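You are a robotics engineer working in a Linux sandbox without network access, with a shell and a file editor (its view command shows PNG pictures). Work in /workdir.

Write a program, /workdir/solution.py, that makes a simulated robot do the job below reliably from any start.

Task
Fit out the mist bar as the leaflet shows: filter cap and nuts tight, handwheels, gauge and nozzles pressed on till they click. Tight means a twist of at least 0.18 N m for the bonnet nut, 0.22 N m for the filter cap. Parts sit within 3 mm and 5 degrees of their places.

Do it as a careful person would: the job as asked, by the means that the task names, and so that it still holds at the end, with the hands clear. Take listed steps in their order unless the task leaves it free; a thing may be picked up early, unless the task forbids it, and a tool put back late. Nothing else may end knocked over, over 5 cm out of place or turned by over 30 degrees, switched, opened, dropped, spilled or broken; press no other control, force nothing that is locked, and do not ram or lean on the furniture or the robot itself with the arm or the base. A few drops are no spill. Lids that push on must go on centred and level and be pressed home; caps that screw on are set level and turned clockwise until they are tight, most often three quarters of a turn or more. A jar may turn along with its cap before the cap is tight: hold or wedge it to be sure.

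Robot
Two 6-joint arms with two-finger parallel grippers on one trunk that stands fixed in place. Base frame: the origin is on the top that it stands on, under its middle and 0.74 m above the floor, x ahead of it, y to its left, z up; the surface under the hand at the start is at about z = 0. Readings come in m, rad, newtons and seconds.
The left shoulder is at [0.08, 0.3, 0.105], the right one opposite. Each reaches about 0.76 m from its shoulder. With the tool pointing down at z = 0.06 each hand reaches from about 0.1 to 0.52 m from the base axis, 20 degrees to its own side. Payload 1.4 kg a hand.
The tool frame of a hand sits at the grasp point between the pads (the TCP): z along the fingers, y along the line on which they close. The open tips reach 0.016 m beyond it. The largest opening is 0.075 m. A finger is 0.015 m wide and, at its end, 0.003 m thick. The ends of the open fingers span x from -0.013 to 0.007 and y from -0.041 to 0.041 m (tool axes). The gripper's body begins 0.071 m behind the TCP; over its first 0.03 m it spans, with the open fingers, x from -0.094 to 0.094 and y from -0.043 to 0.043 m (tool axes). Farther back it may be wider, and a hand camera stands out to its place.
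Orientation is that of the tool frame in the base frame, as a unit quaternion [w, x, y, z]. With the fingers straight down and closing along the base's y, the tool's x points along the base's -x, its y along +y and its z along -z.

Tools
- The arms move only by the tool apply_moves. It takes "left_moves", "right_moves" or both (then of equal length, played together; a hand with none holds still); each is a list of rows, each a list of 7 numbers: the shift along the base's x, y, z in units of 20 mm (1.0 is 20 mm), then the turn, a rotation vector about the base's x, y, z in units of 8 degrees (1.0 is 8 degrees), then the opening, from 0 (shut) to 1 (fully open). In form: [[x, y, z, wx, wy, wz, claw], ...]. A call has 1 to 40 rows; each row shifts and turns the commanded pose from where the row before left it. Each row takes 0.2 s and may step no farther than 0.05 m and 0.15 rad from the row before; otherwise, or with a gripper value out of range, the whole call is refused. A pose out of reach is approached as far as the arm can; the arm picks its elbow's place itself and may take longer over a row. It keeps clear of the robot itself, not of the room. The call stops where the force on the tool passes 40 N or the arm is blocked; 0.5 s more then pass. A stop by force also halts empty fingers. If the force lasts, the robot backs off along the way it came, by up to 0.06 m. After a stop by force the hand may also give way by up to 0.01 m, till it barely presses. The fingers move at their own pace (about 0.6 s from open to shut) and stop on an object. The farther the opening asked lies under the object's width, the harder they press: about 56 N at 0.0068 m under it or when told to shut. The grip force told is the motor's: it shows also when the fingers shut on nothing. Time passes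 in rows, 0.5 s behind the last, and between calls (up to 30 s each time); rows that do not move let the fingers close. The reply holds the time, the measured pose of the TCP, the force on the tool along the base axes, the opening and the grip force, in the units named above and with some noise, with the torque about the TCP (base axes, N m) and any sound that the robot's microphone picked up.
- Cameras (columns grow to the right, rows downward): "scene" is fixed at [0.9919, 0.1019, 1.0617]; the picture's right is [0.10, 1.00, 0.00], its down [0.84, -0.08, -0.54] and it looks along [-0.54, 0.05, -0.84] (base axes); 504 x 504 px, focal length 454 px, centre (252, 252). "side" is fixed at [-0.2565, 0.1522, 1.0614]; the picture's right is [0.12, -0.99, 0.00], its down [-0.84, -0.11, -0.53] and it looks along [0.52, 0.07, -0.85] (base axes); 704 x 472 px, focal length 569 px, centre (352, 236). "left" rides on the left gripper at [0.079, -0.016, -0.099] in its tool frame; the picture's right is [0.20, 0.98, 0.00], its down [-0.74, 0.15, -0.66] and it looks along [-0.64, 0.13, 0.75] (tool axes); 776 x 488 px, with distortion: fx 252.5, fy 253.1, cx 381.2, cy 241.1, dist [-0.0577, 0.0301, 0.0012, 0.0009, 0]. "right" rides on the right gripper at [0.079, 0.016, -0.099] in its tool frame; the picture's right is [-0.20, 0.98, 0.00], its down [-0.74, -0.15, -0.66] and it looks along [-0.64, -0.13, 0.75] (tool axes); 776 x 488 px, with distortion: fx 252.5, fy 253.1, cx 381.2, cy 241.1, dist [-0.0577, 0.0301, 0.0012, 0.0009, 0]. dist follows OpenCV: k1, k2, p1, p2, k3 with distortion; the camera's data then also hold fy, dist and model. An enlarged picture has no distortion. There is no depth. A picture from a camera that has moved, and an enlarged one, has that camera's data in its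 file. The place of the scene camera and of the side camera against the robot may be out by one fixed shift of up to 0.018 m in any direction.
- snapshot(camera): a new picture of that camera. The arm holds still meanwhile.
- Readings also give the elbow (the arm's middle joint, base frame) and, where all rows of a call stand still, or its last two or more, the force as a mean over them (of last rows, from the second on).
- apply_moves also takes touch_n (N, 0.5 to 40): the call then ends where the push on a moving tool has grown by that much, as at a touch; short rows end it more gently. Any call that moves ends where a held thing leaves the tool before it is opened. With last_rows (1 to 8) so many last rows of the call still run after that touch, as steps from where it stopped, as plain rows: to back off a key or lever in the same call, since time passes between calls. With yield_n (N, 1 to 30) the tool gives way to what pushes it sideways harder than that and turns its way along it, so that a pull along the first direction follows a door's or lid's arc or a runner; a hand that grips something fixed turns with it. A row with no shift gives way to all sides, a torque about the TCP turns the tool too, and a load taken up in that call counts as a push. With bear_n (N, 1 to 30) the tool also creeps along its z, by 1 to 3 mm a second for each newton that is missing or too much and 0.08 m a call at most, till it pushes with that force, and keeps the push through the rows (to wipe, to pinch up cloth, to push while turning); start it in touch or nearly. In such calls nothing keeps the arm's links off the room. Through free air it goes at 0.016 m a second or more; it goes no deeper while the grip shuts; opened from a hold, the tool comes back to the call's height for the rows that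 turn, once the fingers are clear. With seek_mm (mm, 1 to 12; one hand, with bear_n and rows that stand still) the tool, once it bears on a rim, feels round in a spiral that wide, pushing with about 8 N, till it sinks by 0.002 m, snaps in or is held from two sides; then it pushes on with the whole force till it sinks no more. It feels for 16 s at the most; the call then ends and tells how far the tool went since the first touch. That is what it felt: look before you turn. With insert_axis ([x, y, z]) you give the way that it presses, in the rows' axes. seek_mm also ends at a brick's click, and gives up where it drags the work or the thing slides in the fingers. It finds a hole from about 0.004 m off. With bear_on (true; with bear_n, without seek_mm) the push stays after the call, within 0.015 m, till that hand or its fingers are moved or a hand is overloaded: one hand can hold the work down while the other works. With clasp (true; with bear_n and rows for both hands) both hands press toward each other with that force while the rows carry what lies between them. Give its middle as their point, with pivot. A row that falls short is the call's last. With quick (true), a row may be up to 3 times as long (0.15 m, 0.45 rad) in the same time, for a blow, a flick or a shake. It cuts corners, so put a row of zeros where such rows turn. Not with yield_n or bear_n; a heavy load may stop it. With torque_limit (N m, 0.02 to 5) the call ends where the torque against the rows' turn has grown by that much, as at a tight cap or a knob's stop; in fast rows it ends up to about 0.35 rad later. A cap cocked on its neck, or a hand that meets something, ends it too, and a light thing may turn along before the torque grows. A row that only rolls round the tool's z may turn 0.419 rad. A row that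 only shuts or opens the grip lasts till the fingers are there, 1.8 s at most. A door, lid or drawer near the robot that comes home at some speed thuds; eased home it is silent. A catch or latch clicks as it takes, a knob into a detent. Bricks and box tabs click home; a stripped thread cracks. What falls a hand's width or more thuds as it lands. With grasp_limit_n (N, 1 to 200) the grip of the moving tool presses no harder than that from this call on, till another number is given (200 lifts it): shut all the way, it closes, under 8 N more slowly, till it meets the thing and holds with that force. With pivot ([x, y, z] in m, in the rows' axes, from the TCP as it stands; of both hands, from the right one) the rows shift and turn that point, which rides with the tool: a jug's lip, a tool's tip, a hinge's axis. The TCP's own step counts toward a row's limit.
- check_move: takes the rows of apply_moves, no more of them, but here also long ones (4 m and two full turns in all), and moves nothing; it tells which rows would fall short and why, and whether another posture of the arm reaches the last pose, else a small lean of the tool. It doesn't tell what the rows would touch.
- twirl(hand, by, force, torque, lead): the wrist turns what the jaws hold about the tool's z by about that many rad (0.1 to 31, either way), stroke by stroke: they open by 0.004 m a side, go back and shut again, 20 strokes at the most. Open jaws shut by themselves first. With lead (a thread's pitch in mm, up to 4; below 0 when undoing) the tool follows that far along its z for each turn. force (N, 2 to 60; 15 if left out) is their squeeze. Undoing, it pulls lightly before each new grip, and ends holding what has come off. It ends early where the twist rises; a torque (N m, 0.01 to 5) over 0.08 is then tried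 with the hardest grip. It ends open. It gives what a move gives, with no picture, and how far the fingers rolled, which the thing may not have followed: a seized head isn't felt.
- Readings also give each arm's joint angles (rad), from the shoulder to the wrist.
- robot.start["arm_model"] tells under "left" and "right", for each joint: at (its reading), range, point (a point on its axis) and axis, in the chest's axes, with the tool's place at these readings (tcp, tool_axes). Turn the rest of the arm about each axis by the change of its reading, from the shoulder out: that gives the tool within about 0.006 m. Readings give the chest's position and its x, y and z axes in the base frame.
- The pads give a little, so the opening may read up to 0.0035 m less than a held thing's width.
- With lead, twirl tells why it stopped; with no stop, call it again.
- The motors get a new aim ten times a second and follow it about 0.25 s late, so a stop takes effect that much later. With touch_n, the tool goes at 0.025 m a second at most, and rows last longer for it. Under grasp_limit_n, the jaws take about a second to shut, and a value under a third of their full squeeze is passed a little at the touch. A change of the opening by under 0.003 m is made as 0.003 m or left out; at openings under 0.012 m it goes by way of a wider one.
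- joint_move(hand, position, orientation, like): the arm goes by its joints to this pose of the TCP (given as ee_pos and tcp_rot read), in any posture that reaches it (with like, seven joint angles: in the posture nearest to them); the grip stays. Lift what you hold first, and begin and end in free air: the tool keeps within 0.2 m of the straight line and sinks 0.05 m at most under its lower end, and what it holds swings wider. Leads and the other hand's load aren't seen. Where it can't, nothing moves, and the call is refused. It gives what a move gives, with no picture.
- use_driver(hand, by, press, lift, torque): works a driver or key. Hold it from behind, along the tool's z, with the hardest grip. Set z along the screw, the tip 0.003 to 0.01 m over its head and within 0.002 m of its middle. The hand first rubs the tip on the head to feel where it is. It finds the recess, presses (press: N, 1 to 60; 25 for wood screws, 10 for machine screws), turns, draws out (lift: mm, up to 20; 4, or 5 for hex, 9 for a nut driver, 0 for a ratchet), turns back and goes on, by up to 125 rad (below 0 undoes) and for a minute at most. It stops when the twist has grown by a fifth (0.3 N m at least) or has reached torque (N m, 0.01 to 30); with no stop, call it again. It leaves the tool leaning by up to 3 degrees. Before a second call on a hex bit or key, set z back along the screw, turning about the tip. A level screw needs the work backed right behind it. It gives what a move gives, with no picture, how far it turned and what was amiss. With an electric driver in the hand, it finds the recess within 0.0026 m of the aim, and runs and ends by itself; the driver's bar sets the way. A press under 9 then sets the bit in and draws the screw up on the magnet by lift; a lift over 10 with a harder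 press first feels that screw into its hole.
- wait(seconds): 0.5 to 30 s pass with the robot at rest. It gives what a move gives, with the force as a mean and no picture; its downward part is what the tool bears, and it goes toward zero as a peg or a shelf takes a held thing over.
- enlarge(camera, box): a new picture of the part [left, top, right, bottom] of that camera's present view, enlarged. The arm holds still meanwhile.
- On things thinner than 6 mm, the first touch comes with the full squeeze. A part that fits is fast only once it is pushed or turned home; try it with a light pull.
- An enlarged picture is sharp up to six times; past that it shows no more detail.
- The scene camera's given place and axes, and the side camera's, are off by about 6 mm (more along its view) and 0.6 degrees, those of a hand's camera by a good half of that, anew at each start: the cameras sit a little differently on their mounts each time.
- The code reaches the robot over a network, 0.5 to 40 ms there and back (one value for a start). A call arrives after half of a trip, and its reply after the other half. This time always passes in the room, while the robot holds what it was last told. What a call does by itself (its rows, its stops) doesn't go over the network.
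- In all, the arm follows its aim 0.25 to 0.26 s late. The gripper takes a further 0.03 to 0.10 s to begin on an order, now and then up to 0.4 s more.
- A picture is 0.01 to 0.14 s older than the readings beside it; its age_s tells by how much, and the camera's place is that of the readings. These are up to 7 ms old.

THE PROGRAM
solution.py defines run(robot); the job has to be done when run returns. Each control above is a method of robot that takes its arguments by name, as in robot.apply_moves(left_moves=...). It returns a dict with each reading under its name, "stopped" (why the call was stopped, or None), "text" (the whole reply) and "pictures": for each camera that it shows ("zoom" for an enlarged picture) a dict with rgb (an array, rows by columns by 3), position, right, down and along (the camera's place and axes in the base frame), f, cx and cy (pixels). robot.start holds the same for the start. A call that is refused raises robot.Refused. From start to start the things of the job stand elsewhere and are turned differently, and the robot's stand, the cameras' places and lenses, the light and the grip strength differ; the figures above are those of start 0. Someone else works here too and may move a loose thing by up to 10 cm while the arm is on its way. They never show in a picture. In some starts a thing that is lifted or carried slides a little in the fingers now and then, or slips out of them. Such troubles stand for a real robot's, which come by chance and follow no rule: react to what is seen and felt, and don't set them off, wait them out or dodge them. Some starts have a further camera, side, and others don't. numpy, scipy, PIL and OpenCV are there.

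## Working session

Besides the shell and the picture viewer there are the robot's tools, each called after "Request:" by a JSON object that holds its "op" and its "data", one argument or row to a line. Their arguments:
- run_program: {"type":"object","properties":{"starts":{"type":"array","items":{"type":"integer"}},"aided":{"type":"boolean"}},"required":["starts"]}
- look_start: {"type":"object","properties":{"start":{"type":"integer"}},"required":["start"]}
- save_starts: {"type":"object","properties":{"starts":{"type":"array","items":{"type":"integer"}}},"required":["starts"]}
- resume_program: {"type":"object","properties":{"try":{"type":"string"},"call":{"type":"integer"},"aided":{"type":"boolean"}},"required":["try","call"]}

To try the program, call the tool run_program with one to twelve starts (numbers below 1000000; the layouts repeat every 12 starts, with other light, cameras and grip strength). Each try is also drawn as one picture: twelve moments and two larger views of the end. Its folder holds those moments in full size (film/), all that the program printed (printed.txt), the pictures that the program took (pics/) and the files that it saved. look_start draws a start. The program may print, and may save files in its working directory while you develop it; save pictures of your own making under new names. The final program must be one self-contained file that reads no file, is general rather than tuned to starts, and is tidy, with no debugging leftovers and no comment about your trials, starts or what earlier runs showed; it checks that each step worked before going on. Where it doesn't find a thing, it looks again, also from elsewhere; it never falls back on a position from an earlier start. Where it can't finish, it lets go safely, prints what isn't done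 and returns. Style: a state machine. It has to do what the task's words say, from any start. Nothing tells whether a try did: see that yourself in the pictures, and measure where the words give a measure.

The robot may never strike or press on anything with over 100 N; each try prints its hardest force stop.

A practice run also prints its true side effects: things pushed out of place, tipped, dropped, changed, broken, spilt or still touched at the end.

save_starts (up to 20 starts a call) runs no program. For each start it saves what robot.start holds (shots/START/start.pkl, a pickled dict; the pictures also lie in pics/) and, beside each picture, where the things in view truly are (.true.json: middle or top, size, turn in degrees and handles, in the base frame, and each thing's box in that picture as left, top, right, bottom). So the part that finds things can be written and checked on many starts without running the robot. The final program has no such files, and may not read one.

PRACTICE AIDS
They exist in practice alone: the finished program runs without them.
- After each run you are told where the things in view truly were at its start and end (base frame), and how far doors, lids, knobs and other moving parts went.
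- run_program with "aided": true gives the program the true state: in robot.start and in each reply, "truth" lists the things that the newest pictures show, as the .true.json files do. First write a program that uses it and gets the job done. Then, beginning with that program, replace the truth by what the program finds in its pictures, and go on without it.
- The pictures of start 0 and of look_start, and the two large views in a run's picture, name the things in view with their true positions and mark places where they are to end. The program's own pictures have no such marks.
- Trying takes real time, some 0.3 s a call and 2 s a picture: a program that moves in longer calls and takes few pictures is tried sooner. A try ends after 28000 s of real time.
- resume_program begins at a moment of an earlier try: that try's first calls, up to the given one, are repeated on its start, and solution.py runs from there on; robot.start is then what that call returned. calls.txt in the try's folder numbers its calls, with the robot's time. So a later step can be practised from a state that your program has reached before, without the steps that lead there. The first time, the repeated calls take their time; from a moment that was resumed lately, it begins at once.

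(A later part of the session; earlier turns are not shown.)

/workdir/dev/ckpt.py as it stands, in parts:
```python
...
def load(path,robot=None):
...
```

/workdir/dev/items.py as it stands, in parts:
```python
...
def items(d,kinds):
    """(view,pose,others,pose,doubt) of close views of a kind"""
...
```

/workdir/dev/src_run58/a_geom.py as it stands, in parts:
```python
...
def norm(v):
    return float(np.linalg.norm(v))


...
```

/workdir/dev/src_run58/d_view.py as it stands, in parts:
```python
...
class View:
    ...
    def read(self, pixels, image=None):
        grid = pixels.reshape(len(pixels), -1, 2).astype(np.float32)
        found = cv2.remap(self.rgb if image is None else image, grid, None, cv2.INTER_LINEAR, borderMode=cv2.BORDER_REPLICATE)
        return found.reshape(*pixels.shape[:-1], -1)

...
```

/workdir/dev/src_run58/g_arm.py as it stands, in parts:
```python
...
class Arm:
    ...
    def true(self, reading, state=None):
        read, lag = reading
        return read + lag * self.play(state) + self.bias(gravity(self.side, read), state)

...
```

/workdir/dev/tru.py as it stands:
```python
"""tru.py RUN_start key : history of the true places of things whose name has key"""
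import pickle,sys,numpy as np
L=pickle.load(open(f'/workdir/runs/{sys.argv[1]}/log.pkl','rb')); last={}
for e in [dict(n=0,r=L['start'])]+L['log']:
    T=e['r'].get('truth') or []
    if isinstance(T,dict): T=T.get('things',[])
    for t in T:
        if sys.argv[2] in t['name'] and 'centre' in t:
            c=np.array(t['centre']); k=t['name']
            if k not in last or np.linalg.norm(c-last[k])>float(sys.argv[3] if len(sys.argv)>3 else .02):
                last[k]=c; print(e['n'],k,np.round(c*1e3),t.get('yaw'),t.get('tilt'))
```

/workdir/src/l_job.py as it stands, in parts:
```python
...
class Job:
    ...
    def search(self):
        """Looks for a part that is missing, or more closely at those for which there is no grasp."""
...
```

```bash
cd /workdir && cat src/c_models.py src/f_room.py
```

```text
# ---------------------------------------------------------------- the things of the job (sizes in mm)

class Kind:
    """A kind of loose thing: its shape, how many there are, the hue by which it is spotted and half the width of
    that spot, and the poses in which it rests on a level top."""

    def __init__(self, name, solids, count, hue, spot, rests, spacing):
        self.name, self.solids, self.count, self.rests = name, solids, count, rests
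        self.hue, self.spot = HUES.index(hue), spot * MM
        self.skin = Skin(solids, spacing * MM)
        self.middle = (self.skin.points.min(0) + self.skin.points.max(0)) / 2
        self.reach = float(np.linalg.norm(self.skin.points - self.middle, axis=1).max())


class PartKind(Kind):
    """A turned part. `holds` are the round stretches (radius, from, to) by which it is gripped. Each of its `rests`, the
    usual one first, is the tilt of its axis and the height of its foot."""

    def __init__(self, name, outline, count, hue, spot, holds, rests):
        shape = Lathe(outline)
        self.radius, self.height = shape.rz.max(0)
        self.holds = np.array(holds) * MM
        rests = [frame(rot_y(tilt * DEG), (0, 0, height * MM)) for tilt, height in rests]
        super().__init__(name, [shape], count, hue, spot, rests, 1.6 + self.radius / MM / 6)


def nozzle(colour):
    outline = [(0, 0, "black"), (3.9, 0), (4.9, 1), (4.9, 14.6), (7.9, 14.6), (7.9, 18.5), (5.8, 21.2), (5.8, 59.6, colour), (10, 59.6),
               (10, 72.8), (5, 79), (2.1, 79, "brass"), (2.1, 80.4), (0, 80.4)]
    return PartKind(colour + " nozzle", outline, 2, colour, 8, [(5.8, 22, 59), (10, 59.6, 72.8)], [(87.4, 7.3), (0, 0)])


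SCREEN = PartKind("filter screen", [
    (0, 0, "yellow"), (15, 0), (15.4, 0.5), (15.4, 6.8), (14.6, 6.8, "mesh"), (14.6, 55.3, "yellow"), (15.4, 55.3), (15.4, 61.5),
    (15, 62), (11.3, 62, "brass bore"), (11.3, 55, "bore"), (11.3, 20), (0, 20)], 1, "yellow", 4, [(15.3, 0, 62)], [(0, 0), (90, 15.4)])
RING = PartKind("sealing ring", [
    (23.3, 0, "green side"), (27, 0), (27.5, 0.5), (27.5, 5.5, "green"), (27, 6), (23.3, 6, "green side"), (23.3, 0)],
    1, "green", 2.6, [], [(0, 0)])
CAP = PartKind("filter cap", [(22, 0, "black"), (27.2, 0), (27.2, 31), (26, 35.4, "black top"), (20.3, 38.4), (0, 38.4)],
               1, "dark", 22, [(27.2, 0, 31)], [(0, 0), (180, 38.4), (90, 27.2)])
CARTRIDGE = PartKind("cartridge", [
    (0, 0, "steel"), (7, 0), (8, 1), (8, 6.3, "rubber"), (8, 8.2, "steel"), (8, 18.2, "rubber"), (8, 20.1, "steel"), (8, 25.6, "brass"),
    (11.3, 25.6), (11.3, 28.7), (5.9, 28.7), (5.9, 56.7), (4.6, 58), (0, 58)], 4, "yellow", 7, [(5.9, 29, 57), (8, 1, 25)], [(0, 0), (82.6, 7.9)])
NUT = PartKind("bonnet nut", [(13, 0, "black"), (18.1, 0), (18.1, 15, "black top"), (17.1, 16), (6.6, 16, "black"), (6.6, 12), (13, 12), (13, 0)],
               4, "dark", 10, [(18.1, 0, 15)], [(0, 0), (180, 16), (90, 18.1)])
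WHEEL = PartKind("handwheel", [(6, 0, "red side"), (19, 0), (19, 12.7, "red"), (17.1, 15), (8, 15, "white"), (0, 15)],
                 4, "red", 7, [(19, 0, 12.7)], [(0, 0), (180, 15), (90, 19)])
GAUGE = PartKind("gauge", [
    (0, 0, "brass"), (3.8, 0), (4.8, 1), (4.8, 15.5), (7.4, 15.5), (7.4, 29.5, "chrome"), (20.8, 29.5), (20.8, 45.4),
    (18.4, 46.8, "white"), (0, 46.8)], 1, "white", 9, [(20.8, 29.5, 45.4)], [(0, 0), (180, 46.8), (61, 4), (90, 20.8)])
BLUE, ORANGE = nozzle("blue"), nozzle("orange")

FILTER_AT, GAUGE_AT = (-135, 0), (-67, 0)
VALVES_AT = [(70 * i, 0) for i in range(4)]
NOZZLES_AT = [((70 * i, 66), kind) for i, kind in enumerate((BLUE, ORANGE, ORANGE, BLUE))]


class Seat:
    """Where a part goes: its place on the bar, the heights of its foot at which it clears what stands there, enters
    and is home, and whether it is laid in, pressed or screwed."""

    def __init__(self, kind, at, over, entry, home, fixing):
        self.kind, self.pose, self.fixing = kind, at_mm(*at, home), fixing
        self.over, self.entry, self.home = over * MM, entry * MM, home * MM


STEPS = [[Seat(SCREEN, FILTER_AT, 85.7, 85.7, 40.2, "lay")], [Seat(RING, FILTER_AT, 102.5, 85.7, 66.2, "lay")],
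         [Seat(CAP, FILTER_AT, 102.5, 85.7, 72, "screw")], [Seat(CARTRIDGE, at, 65.7, 65.7, 40.5, "lay") for at in VALVES_AT],
         [Seat(NUT, at, 98.7, 86.7, 57, "screw") for at in VALVES_AT], [Seat(WHEEL, at, 98.7, 98.7, 88.8, "press") for at in VALVES_AT],
         [Seat(GAUGE, GAUGE_AT, 55.7, 55.7, 40.5, "press")], [Seat(kind, at, 49.7, 49.7, 35.3, "press") for at, kind in NOZZLES_AT]]


def post(at, body, shoulder_z, neck, top, bore, depth, paint="grey"):
    inner = "bore" if paint == "grey" else paint + " bore"
    return Lathe([(0, 11.3, "grey"), (body, 11.3), (body, shoulder_z - 0.6), (body - 0.6, shoulder_z), (neck, shoulder_z + 0.01, paint),
                  (neck, top - 0.6), (neck - 0.6, top), (bore + 1.3, top), (bore, top - 1.3, inner), (bore, top - depth),
                  (0, top - depth)], at_mm(*at))


BAR = [block((-179.5, 249.5), (-40, 94), (0, 11.3), "plate"), rod(11.3, (-135, 0, 23.8), (235, 0, 23.8), "grey"),
       post(FILTER_AT, 27.7, 66.2, 21.5, 85.7, 16.3, 45.5), post(GAUGE_AT, 12.7, 40.7, 11, 55.7, 5.3, 15.5, "brass"),
       *(post(at, 16.7, 52.2, 12.4, 65.7, 8.4, 25) for at in VALVES_AT),
       *(post(at, 11.7, 33.7, 11, 49.7, 5.3, 14.5, kind.name.split()[0]) for at, kind in NOZZLES_AT),
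       *(rod(7.3, (x, 10, 22), (x, 66, 22), "grey") for x, _ in VALVES_AT)]
HOSE = [rod(9, a, b, "hose") for a, b in itertools.pairwise(
    [(-135, 20, 23.5), (-137, 65, 22), (-152, 100, 16), (-196, 155, 9), (-215, 220, 9), (-222, 340, 9)])]
WALL = [block((-900, 1000), (480, 560), (0, 900), "unknown"), block((-900, -765), (-900, 560), (0, 900), "unknown")]
BAR_SKIN = Skin(BAR, 14 * MM)
SHEET = Hull(list(itertools.product((-208, 208), (0, 4), (0, 298))), "paper", frame(rot_x(-30.2 * DEG), (0, 0, 7 * MM)))
EASEL = [block((-214, 214), (10, 200), (-10, 100), "unknown")]
LEAFLET = Kind("leaflet", [SHEET], 1, "white", 25, [np.eye(4)], 18)
LEAFLET.skin.paint[:] = PAINT["white"]  # its drawings may be of any hue, but only the white tells where it is
BIG_RACK = Kind("big rack", [block((-94, 94), (-55, 55), (0, 24), "wood")], 1, "wood", 22, [np.eye(4)], 9)
PEG = Lathe([(0, 20, "wood side"), (25, 20), (25, 28), (18.8, 28), (18.8, 33, "wood"), (17.8, 34), (0, 34)], at_mm(30, 0))
SMALL_RACK = Kind("ring rack", [block((-70, 70), (-31, 31), (0, 20), "wood"), PEG], 1, "wood", 18, [np.eye(4)], 7)
RACKS, PEG_STEP = (BIG_RACK, SMALL_RACK), 28 * MM
FIXTURES = (LEAFLET, *RACKS)
PARTS = (WHEEL, BLUE, ORANGE, SCREEN, CARTRIDGE, GAUGE, RING, CAP, NUT)

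STAND = [rod(54, (0, 0, 0), (0, 0, 60), "unknown"), rod(40, (0, 0, 60), (0, 0, 110), "unknown"), rod(22, (0, 0, 100), (-325, 0, 1000), "unknown")]
ARM_FOOT = [block((-37, 37), (-101, 101), (0, 20), "unknown"), rod(40, (0, 0, 20), (0, 0, 105), "unknown")]
LIMBS = ((1, [rod(46, (0, 0, -35), (0, 0, 300), "unknown")]), (2, [rod(42, (-55, 0, -20), (-60, 0, 280), "unknown")]))
WRIST = [rod(60, (-35, 0, -260), (-35, 0, -70), "unknown"), rod(18, (0, 0, -115), (100, 0, -108), "unknown")]

FINGER_CUTS = ((14.2, 5.6, -6.5, -0.1, 2.9), (-12.6, 5.7, -29.6, 0.7, 7.7), (-56, 6.1, -66.9, 3.5, 25.6))
FINGERS = [(side, [(x, side * y, z) for z, front, back, inner, outer in FINGER_CUTS[k:k + 2] for x in (front, back) for y in (inner, outer)])
           for side in (1, -1) for k in (0, 1)]
PALM = [block((-97, 10), (-70, 70), (-95, -55), "unknown"), block((-97, 0), (-50, 50), (-150, -95), "unknown")]


def fingers(gap):
    return [Hull(corners, "finger", frame(None, (0, side * gap / 2, 0))) for side, corners in FINGERS]


# ---------------------------------------------------------------- clearance

def balls_along(start, end, radius, last=None):
    """Balls (middle and radius, from mm) that fill a rod or a cone."""
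    last = radius if last is None else last
    count = 1 + math.ceil(norm(np.subtract(end, start)) / max(0.55 * (radius + last), 3.5))
    return np.linspace([*start, radius], [*end, last], count) * MM


FINGER_BALLS = np.concatenate([
    balls_along((6.5, 1.5, 14.5), (6.5, 2.5, -5), 1.6, 2.6), balls_along((0, 1.5, 14.5), (-3, 2.5, -5), 1.6, 2.6),
    balls_along((-6.5, 1.5, 14.5), (-23, 2.5, -5), 1.6, 2.6), balls_along((5, 4, -10), (4, 6, -25), 4, 6),
    balls_along((-25, 4, -10), (-36, 6, -25), 4, 6), balls_along((-10, 4, -10), (-16, 6, -25), 4, 6),
    balls_along((2, 9, -35), (0, 15, -54), 9, 14), balls_along((-44, 8, -36), (-88, 8, -60), 8, 7),
    balls_along((-25, 15, -52), (-60, 15, -56), 14, 12), balls_along((6, 27, -60), (-88, 22, -61), 6)])
PALM_BALLS = np.concatenate([
    *(balls_along((x, -34, -80), (x, 34, -80), 14) for x in (-6, -32, -58, -81)),
    balls_along((-44, 0, -105), (-44, 0, -150), 31), balls_along((-80, 0, -100), (-80, 0, -106), 17)])
CAMERA_BALLS = np.concatenate([balls_along((-5, 4, -119), (72, 15, -112), 7), [[0.086, 0.017, -0.108, 0.016]]])
ARM_BALLS = ((1, balls_along((0, 0, 60), (0, 0, 264), 42)), (2, balls_along((-55, 0, 30), (-60, 0, 245), 36)),
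             (3, balls_along((0, 0, 0), (0, 0, 74), 40)))


def hand_balls(side, gap):
    finger = FINGER_BALLS + [0, gap / 2, 0, 0]
    return np.r_[finger, finger * [1, -1, 1, 1], PALM_BALLS, CAMERA_BALLS * [1, -SIDES[side], 1, 1]]


def part_balls(kind):
    """Balls that roughly fill a part."""
    balls = []
    for radius, low, high in kind.solids[0].drums:
        size = np.clip((high - low) / 2, 3 * MM, radius)
        turn = np.arange(10) * math.pi / 5 if radius - size > 1.5 * MM else np.zeros(1)
        for z in np.linspace(min(low + size, (low + high) / 2), max(high - size, (low + high) / 2), math.ceil((high - low) / size / 1.5)):
            out = (radius - size) * (len(turn) > 1)
            balls += [(out * math.cos(a), out * math.sin(a), z, radius - out) for a in turn]
    return np.array(balls)


def placed(poses, balls):
    """Balls carried to each of the poses."""
    middles = balls[:, :3] @ np.swapaxes(poses[..., :3, :3], -1, -2) + poses[..., None, :3, 3]
    return np.concatenate([middles, np.broadcast_to(balls[:, 3:], middles.shape[:-1] + (1,))], -1)


def arm_balls(side, joints, tool_balls):
    poses = link_poses(side, joints)
    return np.concatenate([placed(poses[-1], tool_balls)] + [placed(poses[i], balls) for i, balls in ARM_BALLS], -2)


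class Obstacle:
    """A box (three half sizes) or a drum about its z (radius and half height), with a margin for doubt."""

    def __init__(self, pose, half, margin=0.0):
        self.pose, self.half, self.margin = pose, np.array(half, float), margin
        self.extent = np.abs(pose[:3, :3]) @ self.half[[0, -2, -1]] + margin

    def distance(self, points):
        local = (points - self.pose[:3, 3]) @ self.pose[:3, :3]
        if len(self.half) == 2:
            local = np.c_[np.hypot(local[:, 0], local[:, 1]), local[:, 2]]
        over = np.abs(local) - self.half
        return np.linalg.norm(np.maximum(over, 0), axis=1) + np.minimum(over.max(1), 0) - self.margin


def obstacles_of(body, margin=0.0):
    found = []
    for solid in body.solids:
        pose = body.pose @ solid.pose
        if isinstance(solid, Hull):
            found.append(Obstacle(pose @ frame(None, solid.middle), np.ptp(solid.corners, axis=0) / 2, margin))
        else:
            found += [Obstacle(pose @ frame(None, (0, 0, (low + high) / 2)), (radius, (high - low) / 2), margin)
                      for radius, low, high in solid.drums]
    return found


def clearance(balls, obstacles, most=0.03):
    """The least distance between each set of balls and the obstacles, up to `most`."""
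    flat = balls.reshape(-1, 4)
    least = np.full(len(flat), most)
    low, high = (flat[:, :3] - flat[:, 3:] - most).T.copy(), (flat[:, :3] + flat[:, 3:] + most).T.copy()
    lowest, highest = low.min(1), high.max(1)
    for obstacle in obstacles:
        a, b = obstacle.pose[:3, 3] - obstacle.extent, obstacle.pose[:3, 3] + obstacle.extent
        if (b < lowest).any() or (a > highest).any():
            continue
        near = np.flatnonzero((low[0] < b[0]) & (high[0] > a[0]) & (low[1] < b[1]) & (high[1] > a[1]) & (low[2] < b[2]))
        if len(near):
            least[near] = np.minimum(least[near], obstacle.distance(flat[near, :3]) - flat[near, 3])
    return least.reshape(balls.shape[:-1]).min(-1)


def height_over_table(balls):
    return (balls[..., 2] - balls[..., 3]).min(-1)
```

```bash
cd /workdir && python dev/tru.py 058_start84 "blue" | awk '{print}' | sort -u -k5,7 | sort -n | head -20; ls runs/058_start84/film; cat dev/pc.py; python dev/pc.py 058_start84 1548 1570 3 600
```

```text
0 blue mist nozzle [189.  42.   9.] 128.0 88
1308 blue mist nozzle [190.  42.  43.] 127.0 87
1311 blue mist nozzle [239. 163.  72.] 179.0 0
1313 blue mist nozzle [242. 164.  42.] 179.0 1
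1319 blue mist nozzle [206. 156.   9.] 115.0 87
1341 blue mist nozzle [206. 153.  48.] 116.0 87
1343 blue mist nozzle [369. 106. 178.] -11.0 26
1344 blue mist nozzle [515. 138.  98.] 30.0 0
1359 blue mist nozzle [540. 117. 102.] 35.0 8
1360 blue mist nozzle [513. 138.  99.] -102.0 1
1379 blue mist nozzle [514. 136.  79.] -101.0 2
00_0s.png
01_67s.png
02_148s.png
03_283s.png
04_446s.png
05_678s.png
06_1035s.png
07_1276s.png
08_1577s.png
09_1949s.png
10_2404s.png
11_2848s.png
"""pc.py RUN_start firstcall lastcall [cols width]: montage of the program's pictures by call number"""
import sys,glob,os,json
from PIL import Image,ImageDraw
d='/workdir/runs/'+sys.argv[1]; a,b=int(sys.argv[2]),int(sys.argv[3])
cols=int(sys.argv[4]) if len(sys.argv)>4 else 6; w=int(sys.argv[5]) if len(sys.argv)>5 else 250; h=w*488//776
calls=[l.split() for l in open(d+'/calls.txt') if l.split()[-1]=='enlarge']
fs=sorted(glob.glob(d+'/pics/*_zoom.png'),key=lambda f:int(os.path.basename(f).split('_')[0]))
print(len(calls),len(fs))
ps=[(int(c[0]),c[1],f) for c,f in zip(calls,fs) if a<=int(c[0])<=b]
m=Image.new('RGB',(cols*w,-(-len(ps)//cols)*h))
for i,(n,t,f) in enumerate(ps):
    im=Image.open(f).convert('RGB'); im.thumbnail((w,h)); m.paste(im,(i%cols*w,i//cols*h))
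    j=json.load(open(f[:-3]+'json')); ImageDraw.Draw(m).text((i%cols*w+2,i//cols*h+2),f"{n} {os.path.basename(f)[:-9]} {t}s {[round(x,2) for x in j['position']]}",fill=(255,255,0))
m.save('/workdir/v/m.png'); print(len(ps),m.size)
254 254
9 (1800, 1131)
```

View /workdir/v/m.png

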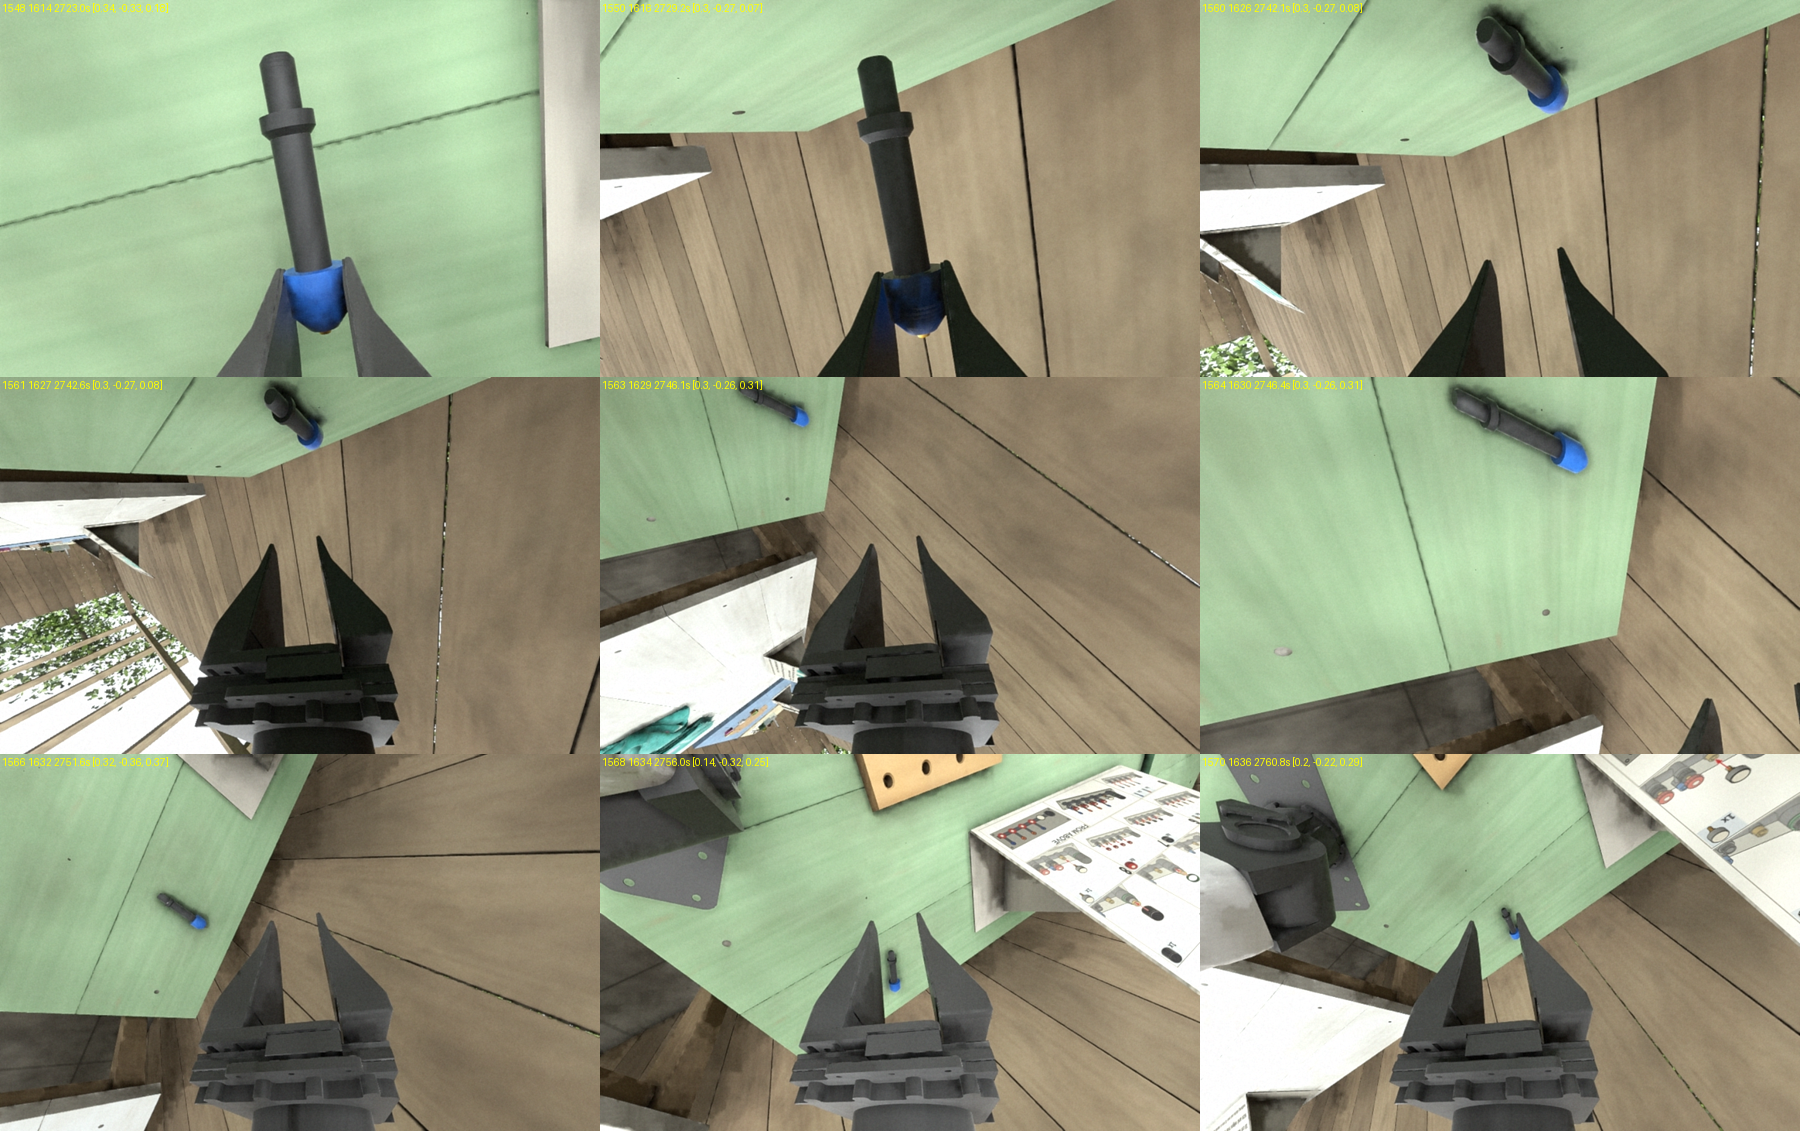

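```bash
cd /workdir; ls shots | head -3; ls shots/0; python - <<'E'
import json,glob
f=sorted(glob.glob('/workdir/shots/0/**/*.true.json',recursive=True))[0]
j=json.load(open(f)); print(type(j), j.keys() if isinstance(j,dict) else len(j))
T=j if isinstance(j,list) else j.get('things')
for t in T: print({k:v for k,v in t.items() if k in('name','centre','size','yaw','top')})
E
```

```text
0
1
10
pics
start.pkl
<class 'dict'> dict_keys(['time_s', 'things'])
{'name': 'valve cartridge', 'centre': [0.51, 0.036, 0.029], 'size': [0.023, 0.023, 0.058], 'yaw': -9.0}
{'name': 'valve cartridge', 'centre': [0.272, 0.087, 0.029], 'size': [0.023, 0.023, 0.058], 'yaw': 44.0}
{'name': 'valve cartridge', 'centre': [0.351, -0.147, 0.029], 'size': [0.023, 0.023, 0.058], 'yaw': -65.0}
{'name': 'valve cartridge', 'centre': [0.368, -0.069, 0.029], 'size': [0.023, 0.023, 0.058], 'yaw': 32.0}
{'name': 'filter screen', 'centre': [0.367, 0.513, 0.031], 'size': [0.031, 0.031, 0.062], 'yaw': -134.0}
{'name': 'sealing ring', 'centre': [0.75, 0.312, 0.031], 'size': [0.055, 0.055, 0.006], 'yaw': -146.0}
{'name': 'bonnet nut', 'centre': [0.292, 0.164, 0.008], 'size': [0.036, 0.036, 0.016], 'yaw': -31.0}
{'name': 'red handwheel', 'centre': [0.285, 0.283, 0.008], 'size': [0.038, 0.038, 0.015], 'yaw': 165.0}
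{'name': 'blue mist nozzle', 'centre': [0.189, 0.042, 0.009], 'size': [0.02, 0.02, 0.08], 'yaw': 128.0}
{'name': 'bonnet nut', 'centre': [0.221, 0.127, 0.008], 'size': [0.036, 0.036, 0.016], 'yaw': 142.0}
{'name': 'red handwheel', 'centre': [0.522, 0.398, 0.008], 'size': [0.038, 0.038, 0.015], 'yaw': 20.0}
{'name': 'orange mist nozzle', 'centre': [0.415, -0.02, 0.009], 'size': [0.02, 0.02, 0.08], 'yaw': -139.0}
{'name': 'bonnet nut', 'centre': [0.155, -0.032, 0.008], 'size': [0.036, 0.036, 0.016], 'yaw': -79.0}
{'name': 'red handwheel', 'centre': [0.428, 0.277, 0.008], 'size': [0.038, 0.038, 0.015], 'yaw': 141.0}
{'name': 'orange mist nozzle', 'centre': [0.22, -0.012, 0.009], 'size': [0.02, 0.02, 0.08], 'yaw': -20.0}
{'name': 'bonnet nut', 'centre': [0.136, 0.209, 0.008], 'size': [0.036, 0.036, 0.016], 'yaw': 161.0}
```

```bash
cd /workdir && for r in runs/04[158]_* runs/058_*; do [ -f $r/log.txt ] && grep -a -E "MOVE.*(table|RESCUE)" $r/log.txt | sed "s#^#$(basename $r) #" | cut -c1-170; done | head -80
```

```text
041_start24 948 t1895 MOVE gauge [755.5 452.4 23.4] left tilt 60 h [0. 0. 40.8] skew 0 cost 4.82 table [472.6 569.5 0. ]
041_start24 960 t1916 MOVE gauge [751.6 456.7 23.4] left tilt 58.5 h [0. 0. 36.6] skew -21.6 cost 9.77 table [525.3 481. 0. ]
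041_start24 1024 t2013 MOVE blue nozzle [190.4 43.8 9.1] left tilt -60 h [0. 0. 65.3] skew 0 cost 4.3 table [152.8 111. 0. ]
041_start24 1110 t2177 MOVE orange nozzle [217. -11.8 9.1] left tilt -67.5 h [0. 0. 69.1] skew 0 cost 4.73 table [170.3 58. 0. ]
041_start24 1174 t2299 MOVE orange nozzle [416. -18.5 9.1] right tilt 97.5 h [0. 0. 65.3] skew 0 cost 22.7 table [204.4 36.8 7.3]
041_start24 1203 t2359 MOVE orange nozzle [167. 62.1 9.1] right tilt -67.5 h [0. 0. 65.3] skew 0 cost 8.8 table [276.6 163.7 0. ]
041_start24 1248 t2433 MOVE orange nozzle [466. -241.4 40.2] right tilt -67.5 h [0. 0. 69.1] skew 0 cost 4.59 table [310.3 -402.1 0. ]
041_start24 1256 t2456 MOVE orange nozzle [466. -241.4 40.2] right tilt -67.5 h [0. 0. 69.1] skew 0 cost 7.6 table [134.6 -48. 0. ]
041_start24 1308 t2564 MOVE blue nozzle [353.3 -326.7 9.1] right tilt 67.5 h [0. 0. 61.6] skew 0 cost 5.43 table [327.8 -349.1 0. ]
041_start24 1342 t2620 MOVE blue nozzle [313.6 -380.  9.1] right tilt 67.5 h [0. 0. 65.3] skew 0 cost 6.72 table [327.5 -384.5 0. ]
041_start25 973 t1921 MOVE handwheel [148.6 266.2 7.5] right tilt 45 h [0. 0. 12.7] skew 0 cost 6.33 table [211.1 8.4 0. ]
041_start25 976 t1928 MOVE handwheel [148.6 266.2 7.5] right tilt -30 h [0. 0. 12.7] skew 0 cost 6.46 table [186.3 108.5 0. ]
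041_start25 978 t1932 MOVE handwheel [148.6 266.2 7.5] left tilt -30 h [0. 0. 12.7] skew 0 cost 6.99 table [186.2 58.5 0. ]
041_start25 981 t1937 MOVE handwheel [148.6 266.2 7.5] left tilt -30 h [0. 0. 12.7] skew 0 cost 9.99 table [161.3 108.5 0. ]
041_start25 1130 t2171 MOVE orange nozzle [354.1 -179.8 9.1] right tilt -60 h [0. 0. 65.3] skew 0 cost 6.81 table [335.3 -242.1 0. ]
041_start25 1234 t2342 MOVE blue nozzle [437. 263. 9.1] right tilt -38.5 h [0. 0. 68.9] skew 0 cost 9.96 table [136.3 108.5 0. ]
041_start25 1309 t2469 MOVE orange nozzle [493.8 -8.1 9.1] left tilt 105 h [0. 0. 65.3] skew 0 cost 18.4 table [121.9 92. 7.3]
041_start25 1334 t2505 MOVE orange nozzle [160. 83.2 9.1] left tilt 67.5 h [0. 0. 65.3] skew 0 cost 3.66 table [136.1 58.5 0. ]
041_start26 1110 t2145 MOVE blue nozzle [200.1 196.9 9.1] right tilt -60 h [0. 0. 65.3] skew 0 cost 4.87 table [375.8 -119.4 0. ]
041_start26 1193 t2279 MOVE orange nozzle [229.4 93.2 9.1] right tilt -60 h [0. 0. 65.3] skew 0 cost 5.67 table [323.3 -208.1 0. ]
041_start26 1258 t2392 MOVE orange nozzle [131.6 73.5 9.1] left tilt -67.5 h [0. 0. 69.1] skew 0 cost 5.33 table [161.9 126.7 0. ]
041_start26 1319 t2488 MOVE blue nozzle [163. -14.7 9.1] right tilt -60 h [0. 0. 65.3] skew 0 cost 7.13 table [322.9 -243.8 0. ]
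041_start27 1145 t2201 MOVE orange nozzle [454.4 -409.1 9.1] right tilt 67.5 h [0. 0. 65.3] skew 0 cost 5.23 table [190.2 -542.8 0. ]
041_start27 1206 t2303 MOVE blue nozzle [563.3 -783.  9.1] right tilt -35.9 h [0. 0. 65.7] skew -46.7 cost 10.5 table [185.9 -767.8 0. ]
041_start27 1247 t2364 MOVE blue nozzle [171.4 -751.5 9.1] right tilt 97.5 h [0. 0. 65.3] skew 0 cost 12.6 table [300.2 -628.4 7.3]
041_start27 1275 t2404 MOVE blue nozzle [188.3 -618.6 11.8] right tilt 67.5 h [0. 0. 61.6] skew 0 cost 4.55 table [210.4 -793.2 0. ]
041_start28 1031 t2012 MOVE blue nozzle [504.1 -550.6 9.1] right tilt -60 h [0. 0. 61.6] skew 0 cost 11.3 table [135.3 -65.9 0. ]
041_start28 1102 t2137 MOVE blue nozzle [299. -293.8 9.1] right tilt 90 h [0. 0. 65.3] skew 0 cost 17.6 table [258.9 -174.  7.3]
041_start28 1181 t2261 MOVE orange nozzle [545.6 -713.  9.1] right tilt -52.5 h [0. 0. 65.3] skew 0 cost 7.1 table [251.7 -667.6 0. ]
041_start28 1245 t2361 MOVE orange nozzle [544.6 -545.3 9.1] right tilt -112 h [0. 0. 72.8] skew 0 cost 12.4 table [148.7 -619.4 7.3]
041_start29 78 t189 MOVE blue nozzle [571.2 -189.9 9.1] right tilt -67.5 skew 0 cost 18.1 RESCUE [317. -397.7 7.3]
041_start29 424 t818 MOVE cartridge [784. -240.7 28.8] right tilt 64.4 h [0. 0. 49.9] skew 0 cost 6.88 table [525.9 -489.2 0. ]
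041_start29 483 t910 MOVE cartridge [826.1 -271.4 29.1] right tilt 79 h [0. 0. 55.6] skew 44.3 cost 31.2 table [495.4 -596.4 7.9]
041_start29 507 t943 MOVE cartridge [825.3 -267.1 29. ] right tilt 80.2 h [0. 0. 56.2] skew 45.2 cost 35.3 table [459.5 -638.6 7.9]
041_start29 1113 t2137 MOVE orange nozzle [744.2 -288.6 9.1] right tilt -41.8 h [0. 0. 63.3] skew -8.12 cost 11.5 table [507.7 -471.6 0. ]
041_start29 1223 t2302 MOVE orange nozzle [646.7 -527.1 9.1] right tilt -82.5 h [0. 0. 45.] skew 0 cost 18.6 table [365.5 -413.3 7.3]
041_start30 185 t341 MOVE filter cap [171.5 -1014.4 19.3] right tilt 57.6 h [0. 0. 27.8] skew 20 cost 14 table [231. -787.8 0. ]
041_start30 1067 t2087 MOVE gauge [320.1 152.6 20.8] left tilt 60 h [0. 0. 40.8] skew 0 cost 4.8 table [256.1 112.5 0. ]
041_start30 1114 t2159 MOVE blue nozzle [136.6 -428.7 9.1] right tilt 67.5 h [0. 0. 65.3] skew 0 cost 8.05 table [180.7 -537.5 0. ]
041_start30 1172 t2258 MOVE blue nozzle [442.7 -430.  9.1] right tilt -60 h [0. 0. 72.8] skew 0 cost 11.6 table [205.7 -537.4 0. ]
041_start30 1177 t2278 MOVE blue nozzle [486.8 -404.7 9.1] right tilt -60 h [0. 0. 65.3] skew 0 cost 5.23 table [205.8 -537.4 0. ]
041_start30 1242 t2390 MOVE orange nozzle [572.8 -506.3 9.1] right tilt 67.5 h [0. 0. 61.6] skew 0 cost 4.17 table [230.8 -587.4 0. ]
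041_start30 1260 t2416 MOVE orange nozzle [572.2 -504.9 9.1] right tilt -52.5 h [0. 0. 65.3] skew 0 cost 4.76 table [205.7 -687.4 0. ]
041_start30 1324 t2523 MOVE orange nozzle [464.7 -359.6 9.1] right tilt -52.5 h [0. 0. 38.] skew 0 cost 16.6 table [205.8 -587.4 0. ]
041_start31 175 t318 MOVE filter cap [726.8 512.6 19.1] left tilt 55.4 h [0. 0. 26.] skew 0 cost 7.8 table [429.4 643.5 0. ]
041_start31 1216 t2273 MOVE orange nozzle [326.7 -127.9 9.1] left tilt 97.5 h [0. 0. 38.] skew 0 cost 13.9 table [352.7 551.7 7.3]
041_start31 1239 t2318 MOVE orange nozzle [327.1 -134.6 13.5] left tilt 97.5 h [0. 0. 38.] skew 0 cost 13.8 table [319.3 517.3 7.3]
041_start31 1313 t2444 MOVE orange nozzle [391.1 -138.9 9.1] right tilt -60 h [0. 0. 65.3] skew 0 cost 6.64 table [435.2 -169.5 0. ]
041_start31 1384 t2563 MOVE blue nozzle [162.8 78. 9.1] left tilt -67.5 h [0. 0. 69.1] skew 0 cost 4.37 table [132.5 93.4 0. ]
041_start31 1417 t2617 MOVE blue nozzle [124.6 56. 9.1] left tilt 67.5 h [0. 0. 61.6] skew 0 cost 3.93 table [167.8 93.6 0. ]
041_start32 1077 t2085 MOVE blue nozzle [489.3 -344.8 9.1] right tilt -60 h [0. 0. 65.3] skew 0 cost 4.45 table [252.4 -640.2 0. ]
041_start32 1142 t2192 MOVE orange nozzle [493.6 -735.5 9.1] right tilt -37.5 h [0. 0. 65.3] skew 0 cost 8.67 table [227.5 -615.  0. ]
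041_start32 1173 t2246 MOVE orange nozzle [234.1 -648.7 9.1] right tilt 90 h [0. 0. 65.3] skew 0 cost 12.6 table [313.2 -699.4 7.3]
041_start32 1241 t2343 MOVE orange nozzle [584.1 -719.3 9.2] right tilt 136 h [0. 0. 41.7] skew 40.6 cost 28.9 table [136.9 -684.3 7.3]
041_start32 1269 t2388 MOVE orange nozzle [177.8 -695.6 9.1] right tilt 67.5 h [0. 0. 65.3] skew 0 cost 4.7 table [250.9 -765.3 0. ]
041_start32 1373 t2523 MOVE blue nozzle [478.5 -470.3 9.1] right tilt 112 h [0. 0. 45.] skew 0 cost 15.9 table [176.8 59. 7.3]
041_start33 1037 t2053 MOVE blue nozzle [407.5 -22.1 9.1] left tilt -67.5 h [0. 0. 69.1] skew 0 cost 12.1 table [338.6 273.7 0. ]
041_start33 1069 t2123 MOVE blue nozzle [427.2 -218.  9.1] right tilt 120 h [0. 0. 45.] skew 0 cost 14.7 table [338.8 -218.1 7.3]
041_start33 1078 t2144 MOVE blue nozzle [415.9 -142.6 9.1] left tilt -45 h [0. 0. 69.1] skew 0 cost 9.5 table [200.3 129.1 0. ]
041_start33 1187 t2327 MOVE orange nozzle [145.2 54.2 9.1] right tilt 67.5 h [0. 0. 65.3] skew 0 cost 3.7 table [149.2 39.6 0. ]
041_start33 1253 t2443 MOVE blue nozzle [330.8 311.5 9.1] left tilt 67.5 h [0. 0. 61.6] skew 0 cost 9.4 table [355.2 326.9 0. ]
041_start34 60 t159 MOVE filter screen [265.7 -7.4 31. ] right tilt 64.3 h [0. 0. 61.2] skew 21.5 cost 14.5 table [314.5 -450.3 0. ]
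041_start34 73 t196 MOVE filter screen [265.7 -7.4 31. ] right tilt -42.7 h [0. 0. 57.8] skew -25.5 cost 15 table [314.4 -414.9 0. ]
041_start34 83 t229 MOVE filter screen [265.7 -7.4 31. ] right tilt -43.7 h [0. 0. 61.7] skew -23.3 cost 21.6 table [296.5 -432.9 0. ]
041_start34 93 t257 MOVE filter screen [265.7 -7.4 31. ] left tilt 62.9 h [0. 0. 55.7] skew -20.7 cost 17.7 table [135.8 114.4 0. ]
041_start34 107 t302 MOVE filter screen [265.7 -7.4 31. ] left tilt -43.1 h [0. 0. 61.3] skew -24.1 cost 14.7 table [329.7 309.5 0. ]
041_start34 1176 t2318 MOVE orange nozzle [577.5 -317.  9.1] right tilt 112 h [0. 0. 65.3] skew 0 cost 12.5 table [248.2 -477.9 7.3]
041_start34 1238 t2412 MOVE orange nozzle [574.6 -482.9 9.1] right tilt 112 h [0. 0. 65.3] skew 0 cost 12.4 table [302.1 -566.7 7.3]
041_start34 1308 t2512 MOVE blue nozzle [571.7 -105.9 9.1] right tilt -60 h [0. 0. 61.6] skew 0 cost 9.78 table [348.6 -274.1 0. ]
041_start34 1341 t2563 MOVE blue nozzle [375.7 -298.8 9.1] right tilt 67.5 h [0. 0. 65.3] skew 0 cost 4.66 table [401.9 -362.3 0. ]
041_start35 398 t743 MOVE cartridge [789.9 -452.5 29. ] right tilt 65.7 h [0. 0. 48.4] skew 24.1 cost 13.5 table [424.5 -614.5 0. ]
041_start35 402 t755 MOVE cartridge [795.8 -446.7 29. ] right tilt 68.2 h [0. 0. 46.8] skew 27.7 cost 15.2 table [379.3 -599.7 7.9]
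041_start35 1098 t2128 MOVE handwheel [139.6 203.7 7.5] left tilt 0 h [0. 0. 12.7] skew 0 cost 6.5 table [246.4 184.7 0. ]
041_start35 1219 t2323 MOVE blue nozzle [426.5 -515.5 9.1] right tilt 90 h [0. 0. 65.3] skew 0 cost 12.3 table [356.4 -637.7 7.3]
041_start35 1293 t2436 MOVE orange nozzle [431.8 -406.8 9.1] right tilt -97.5 h [0. 0. 45.] skew 0 cost 12.3 table [408.4 -435.7 7.3]
041_start35 1364 t2552 MOVE orange nozzle [652.7 -275.4 9.1] right tilt 128 h [0. 0. 65.3] skew 0 cost 14 table [288.5 -488.8 7.3]
041_start35 1443 t2672 MOVE blue nozzle [534.8 -341.4 9.1] right tilt 105 h [0. 0. 65.3] skew 0 cost 12.7 table [232.6 -652.7 7.3]
045_start36 1222 t2208 MOVE gauge [750.9 455.7 23.4] left tilt 60 h [0. 0. 40.8] skew 0 cost 4.54 table [506.1 499.9 0. ]
045_start36 1296 t2310 MOVE blue nozzle [187.3 44.1 9.1] left tilt -60 h [0. 0. 65.3] skew 0 cost 4.52 table [133.8 94.3 0. ]
045_start36 1371 t2452 MOVE orange nozzle [217.2 -10.3 9.1] left tilt -67.5 h [0. 0. 69.1] skew 0 cost 4.6 table [186.8 76.5 0. ]
```

```bash
cd /workdir && cat > dev/t132.py <<'E'
"""relays of nozzles: how they were put, and how they were found next"""
import re,glob,collections,numpy as np
C=collections.Counter()
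for f in sorted(glob.glob('/workdir/runs/04[158]_*/log.txt')+glob.glob('/workdir/runs/058_*/log.txt')):
    L=open(f,errors='ignore').read().split('\n'); cur=None
    for l in L:
        m=re.search(r'MOVE (.+?) \[(.+?)\] (\w+) tilt (\S+).* (table|seat|RESCUE) \[(.+?)\]',l)
        if m:
            p=np.array(m.group(2).split(),float); q=np.array(m.group(6).split(),float)
            if cur and cur.get('down') and cur['kind']==m.group(1):
                d=np.linalg.norm((p-cur['q'])[:2])
                key=(cur['kind'].split()[-1],'put z %.0f'%cur['q'][2],'next z %.0f'%p[2],'far' if d>100 else '', m.group(5))
                C[key]+=1
                if 'nozzle' in cur['kind'] and cur['q'][2]==0 and p[2]<30: print(f.split('/')[-2],cur['l'][:110],'|',cur['down'][-30:],'|',p,round(d))
            cur=dict(kind=m.group(1),q=q,l=l) if m.group(5)!='seat' else None
        if cur and 'put down' in l: cur['down']=l
for k in sorted(C): print(k,C[k])
E
python dev/t132.py
```

```text
041_start24 1308 t2564 MOVE blue nozzle [353.3 -326.7 9.1] right tilt 67.5 h [0. 0. 61.6] skew 0 cost 5.43 table [327.8 -3 |  t2606 put down [-3. 5.1 -2.6] | [ 313.6 -380.     9.1] 34
041_start27 1206 t2303 MOVE blue nozzle [563.3 -783.  9.1] right tilt -35.9 h [0. 0. 65.7] skew -46.7 cost 10.5 table [185 |  t2355 put down [-2. 3.1 -7.4] | [ 171.4 -751.5    9.1] 22
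041_start31 1384 t2563 MOVE blue nozzle [162.8 78. 9.1] left tilt -67.5 h [0. 0. 69.1] skew 0 cost 4.37 table [132.5 93.4  | t2606 put down [-3.6 -0.3 2.6] | [124.6  56.    9.1] 38
041_start32 1142 t2192 MOVE orange nozzle [493.6 -735.5 9.1] right tilt -37.5 h [0. 0. 65.3] skew 0 cost 8.67 table [227.5 | 5 t2236 put down [0.1 1.2 2. ] | [ 234.1 -648.7    9.1] 34
041_start33 1037 t2053 MOVE blue nozzle [407.5 -22.1 9.1] left tilt -67.5 h [0. 0. 69.1] skew 0 cost 12.1 table [338.6 273 | 2111 put down [-2.6 -2.6 -0. ] | [ 427.2 -218.     9.1] 500
041_start34 1308 t2512 MOVE blue nozzle [571.7 -105.9 9.1] right tilt -60 h [0. 0. 61.6] skew 0 cost 9.78 table [348.6 -27 | t2554 put down [-1.8 1.7 -1.5] | [ 375.7 -298.8    9.1] 37
045_start37 1814 t3509 MOVE orange nozzle [138.8 -66.5 40.2] right tilt -30 h [0. 0. 65.3] skew 0 cost 4.07 table [235.2 - | t3553 put down [-5.3 0.2 -0.6] | [259.3 -43.8   9.1] 33
045_start39 995 t2233 MOVE blue nozzle [263.8 -418.3 12.1] right tilt 67.5 h [0. 0. 61.6] skew 0 cost 3.93 table [215.1 -5 |  t2281 put down [-0.1 0.9 2.8] | [ 265.6 -745.6    9.1] 234
045_start39 1213 t2584 MOVE blue nozzle [561.3 -782.5 9.1] right tilt -35.5 h [0. 0. 67.1] skew -50 cost 16.2 table [137.3 | t2619 put down [-2.5 3.9 -8.8] | [ 118.3 -636.     9.1] 36
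045_start40 1058 t2129 MOVE blue nozzle [504.3 -555.8 9.1] right tilt -60 h [0. 0. 65.3] skew 0 cost 8.76 table [209.6 -67 | t2199 put down [11.3 2.8 17.7] | [178.3 -58.3   9.1] 33
045_start44 1008 t2017 MOVE blue nozzle [488.1 -345.1 9.1] right tilt 67.5 h [0. 0. 61.6] skew 0 cost 4.28 table [206.5 -1 |  t2061 put down [1.3 -3.3 0.5] | [ 243.9 -104.3    9.1] 39
045_start44 1326 t2640 MOVE orange nozzle [487.8 -738.  9.1] right tilt -40.1 h [0. 0. 65.3] skew 0 cost 13.9 table [249.9 | t2715 put down [-1.1 -0.3 2.3] | [ 232.2 -695.3    9.1] 34
048_start49 1255 t2302 MOVE blue nozzle [437.5 263. 9.1] left tilt -52.5 h [0. 0. 69.1] skew 0 cost 10.9 table [210.2 33.4 | 8 t2351 put down [2.6 1.4 3.1] | [175.9  29.1   9.1] 35
048_start50 1089 t2159 MOVE blue nozzle [196.8 197.1 9.1] right tilt -60 h [0. 0. 65.3] skew 0 cost 6.06 table [374.7 -190 |  t2215 put down [-5. 3.1 -3.7] | [161.2 -11.4   9.1] 278
048_start50 1206 t2352 MOVE orange nozzle [226.5 93.7 9.1] right tilt -67.5 h [0. 0. 69.1] skew 0 cost 6.86 table [339.4 - | t2405 put down [-4.5 2.5 -2.6] | [ 347.2 -230.     9.1] 41
048_start51 1243 t2375 MOVE blue nozzle [560.8 -784.9 9.1] right tilt -35 h [0. 0. 64.6] skew -47.9 cost 13.3 table [212.7 | t2427 put down [-1.5 0.9 -1.5] | [ 246.4 -614.1    9.1] 39
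048_start56 1138 t2162 MOVE blue nozzle [488.1 -345.7 9.1] right tilt 67.5 h [0. 0. 61.6] skew 0 cost 4.44 table [206.7 -1 | 3 t2208 put down [2.1 -3. 0.8] | [ 246.2 -129.5    9.1] 41
048_start58 1254 t2321 MOVE blue nozzle [572.2 -107.1 9.1] right tilt -60 h [0. 0. 61.6] skew 0 cost 7.99 table [471.6 -39 |  t2365 put down [-1.1 3. -0.5] | [ 442.4 -424.6    9.1] 39
058_start84 1294 t2285 MOVE blue nozzle [189.4 44.5 9.1] left tilt -60 h [0. 0. 65.3] skew 0 cost 4.66 table [240.1 164.9  | 6 t2332 put down [1.5 4.2 1.7] | [204.  158.3   9.1] 37
('cap', 'put z 0', 'next z 19', '', 'seat') 2
('cap', 'put z 0', 'next z 27', 'far', 'seat') 1
('cartridge', 'put z 0', 'next z 29', '', 'seat') 7
('cartridge', 'put z 8', 'next z 12', '', 'seat') 3
('gauge', 'put z 0', 'next z 21', '', 'seat') 1
('gauge', 'put z 0', 'next z 23', '', 'seat') 3
('gauge', 'put z 0', 'next z 23', 'far', 'table') 1
('gauge', 'put z 4', 'next z 15', '', 'seat') 2
('handwheel', 'put z 0', 'next z 8', '', 'seat') 4
('nozzle', 'put z 0', 'next z 40', '', 'seat') 69
('nozzle', 'put z 0', 'next z 40', '', 'table') 23
('nozzle', 'put z 0', 'next z 40', 'far', 'table') 1
('nozzle', 'put z 0', 'next z 9', '', 'seat') 3
('nozzle', 'put z 0', 'next z 9', '', 'table') 13
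('nozzle', 'put z 0', 'next z 9', 'far', 'table') 3
('nozzle', 'put z 7', 'next z 11', 'far', 'seat') 1
('nozzle', 'put z 7', 'next z 12', 'far', 'table') 1
('nozzle', 'put z 7', 'next z 9', '', 'seat') 45
('nozzle', 'put z 7', 'next z 9', '', 'table') 6
('nozzle', 'put z 7', 'next z 9', 'far', 'seat') 1
('nozzle', 'put z 7', 'next z 9', 'far', 'table') 2
```

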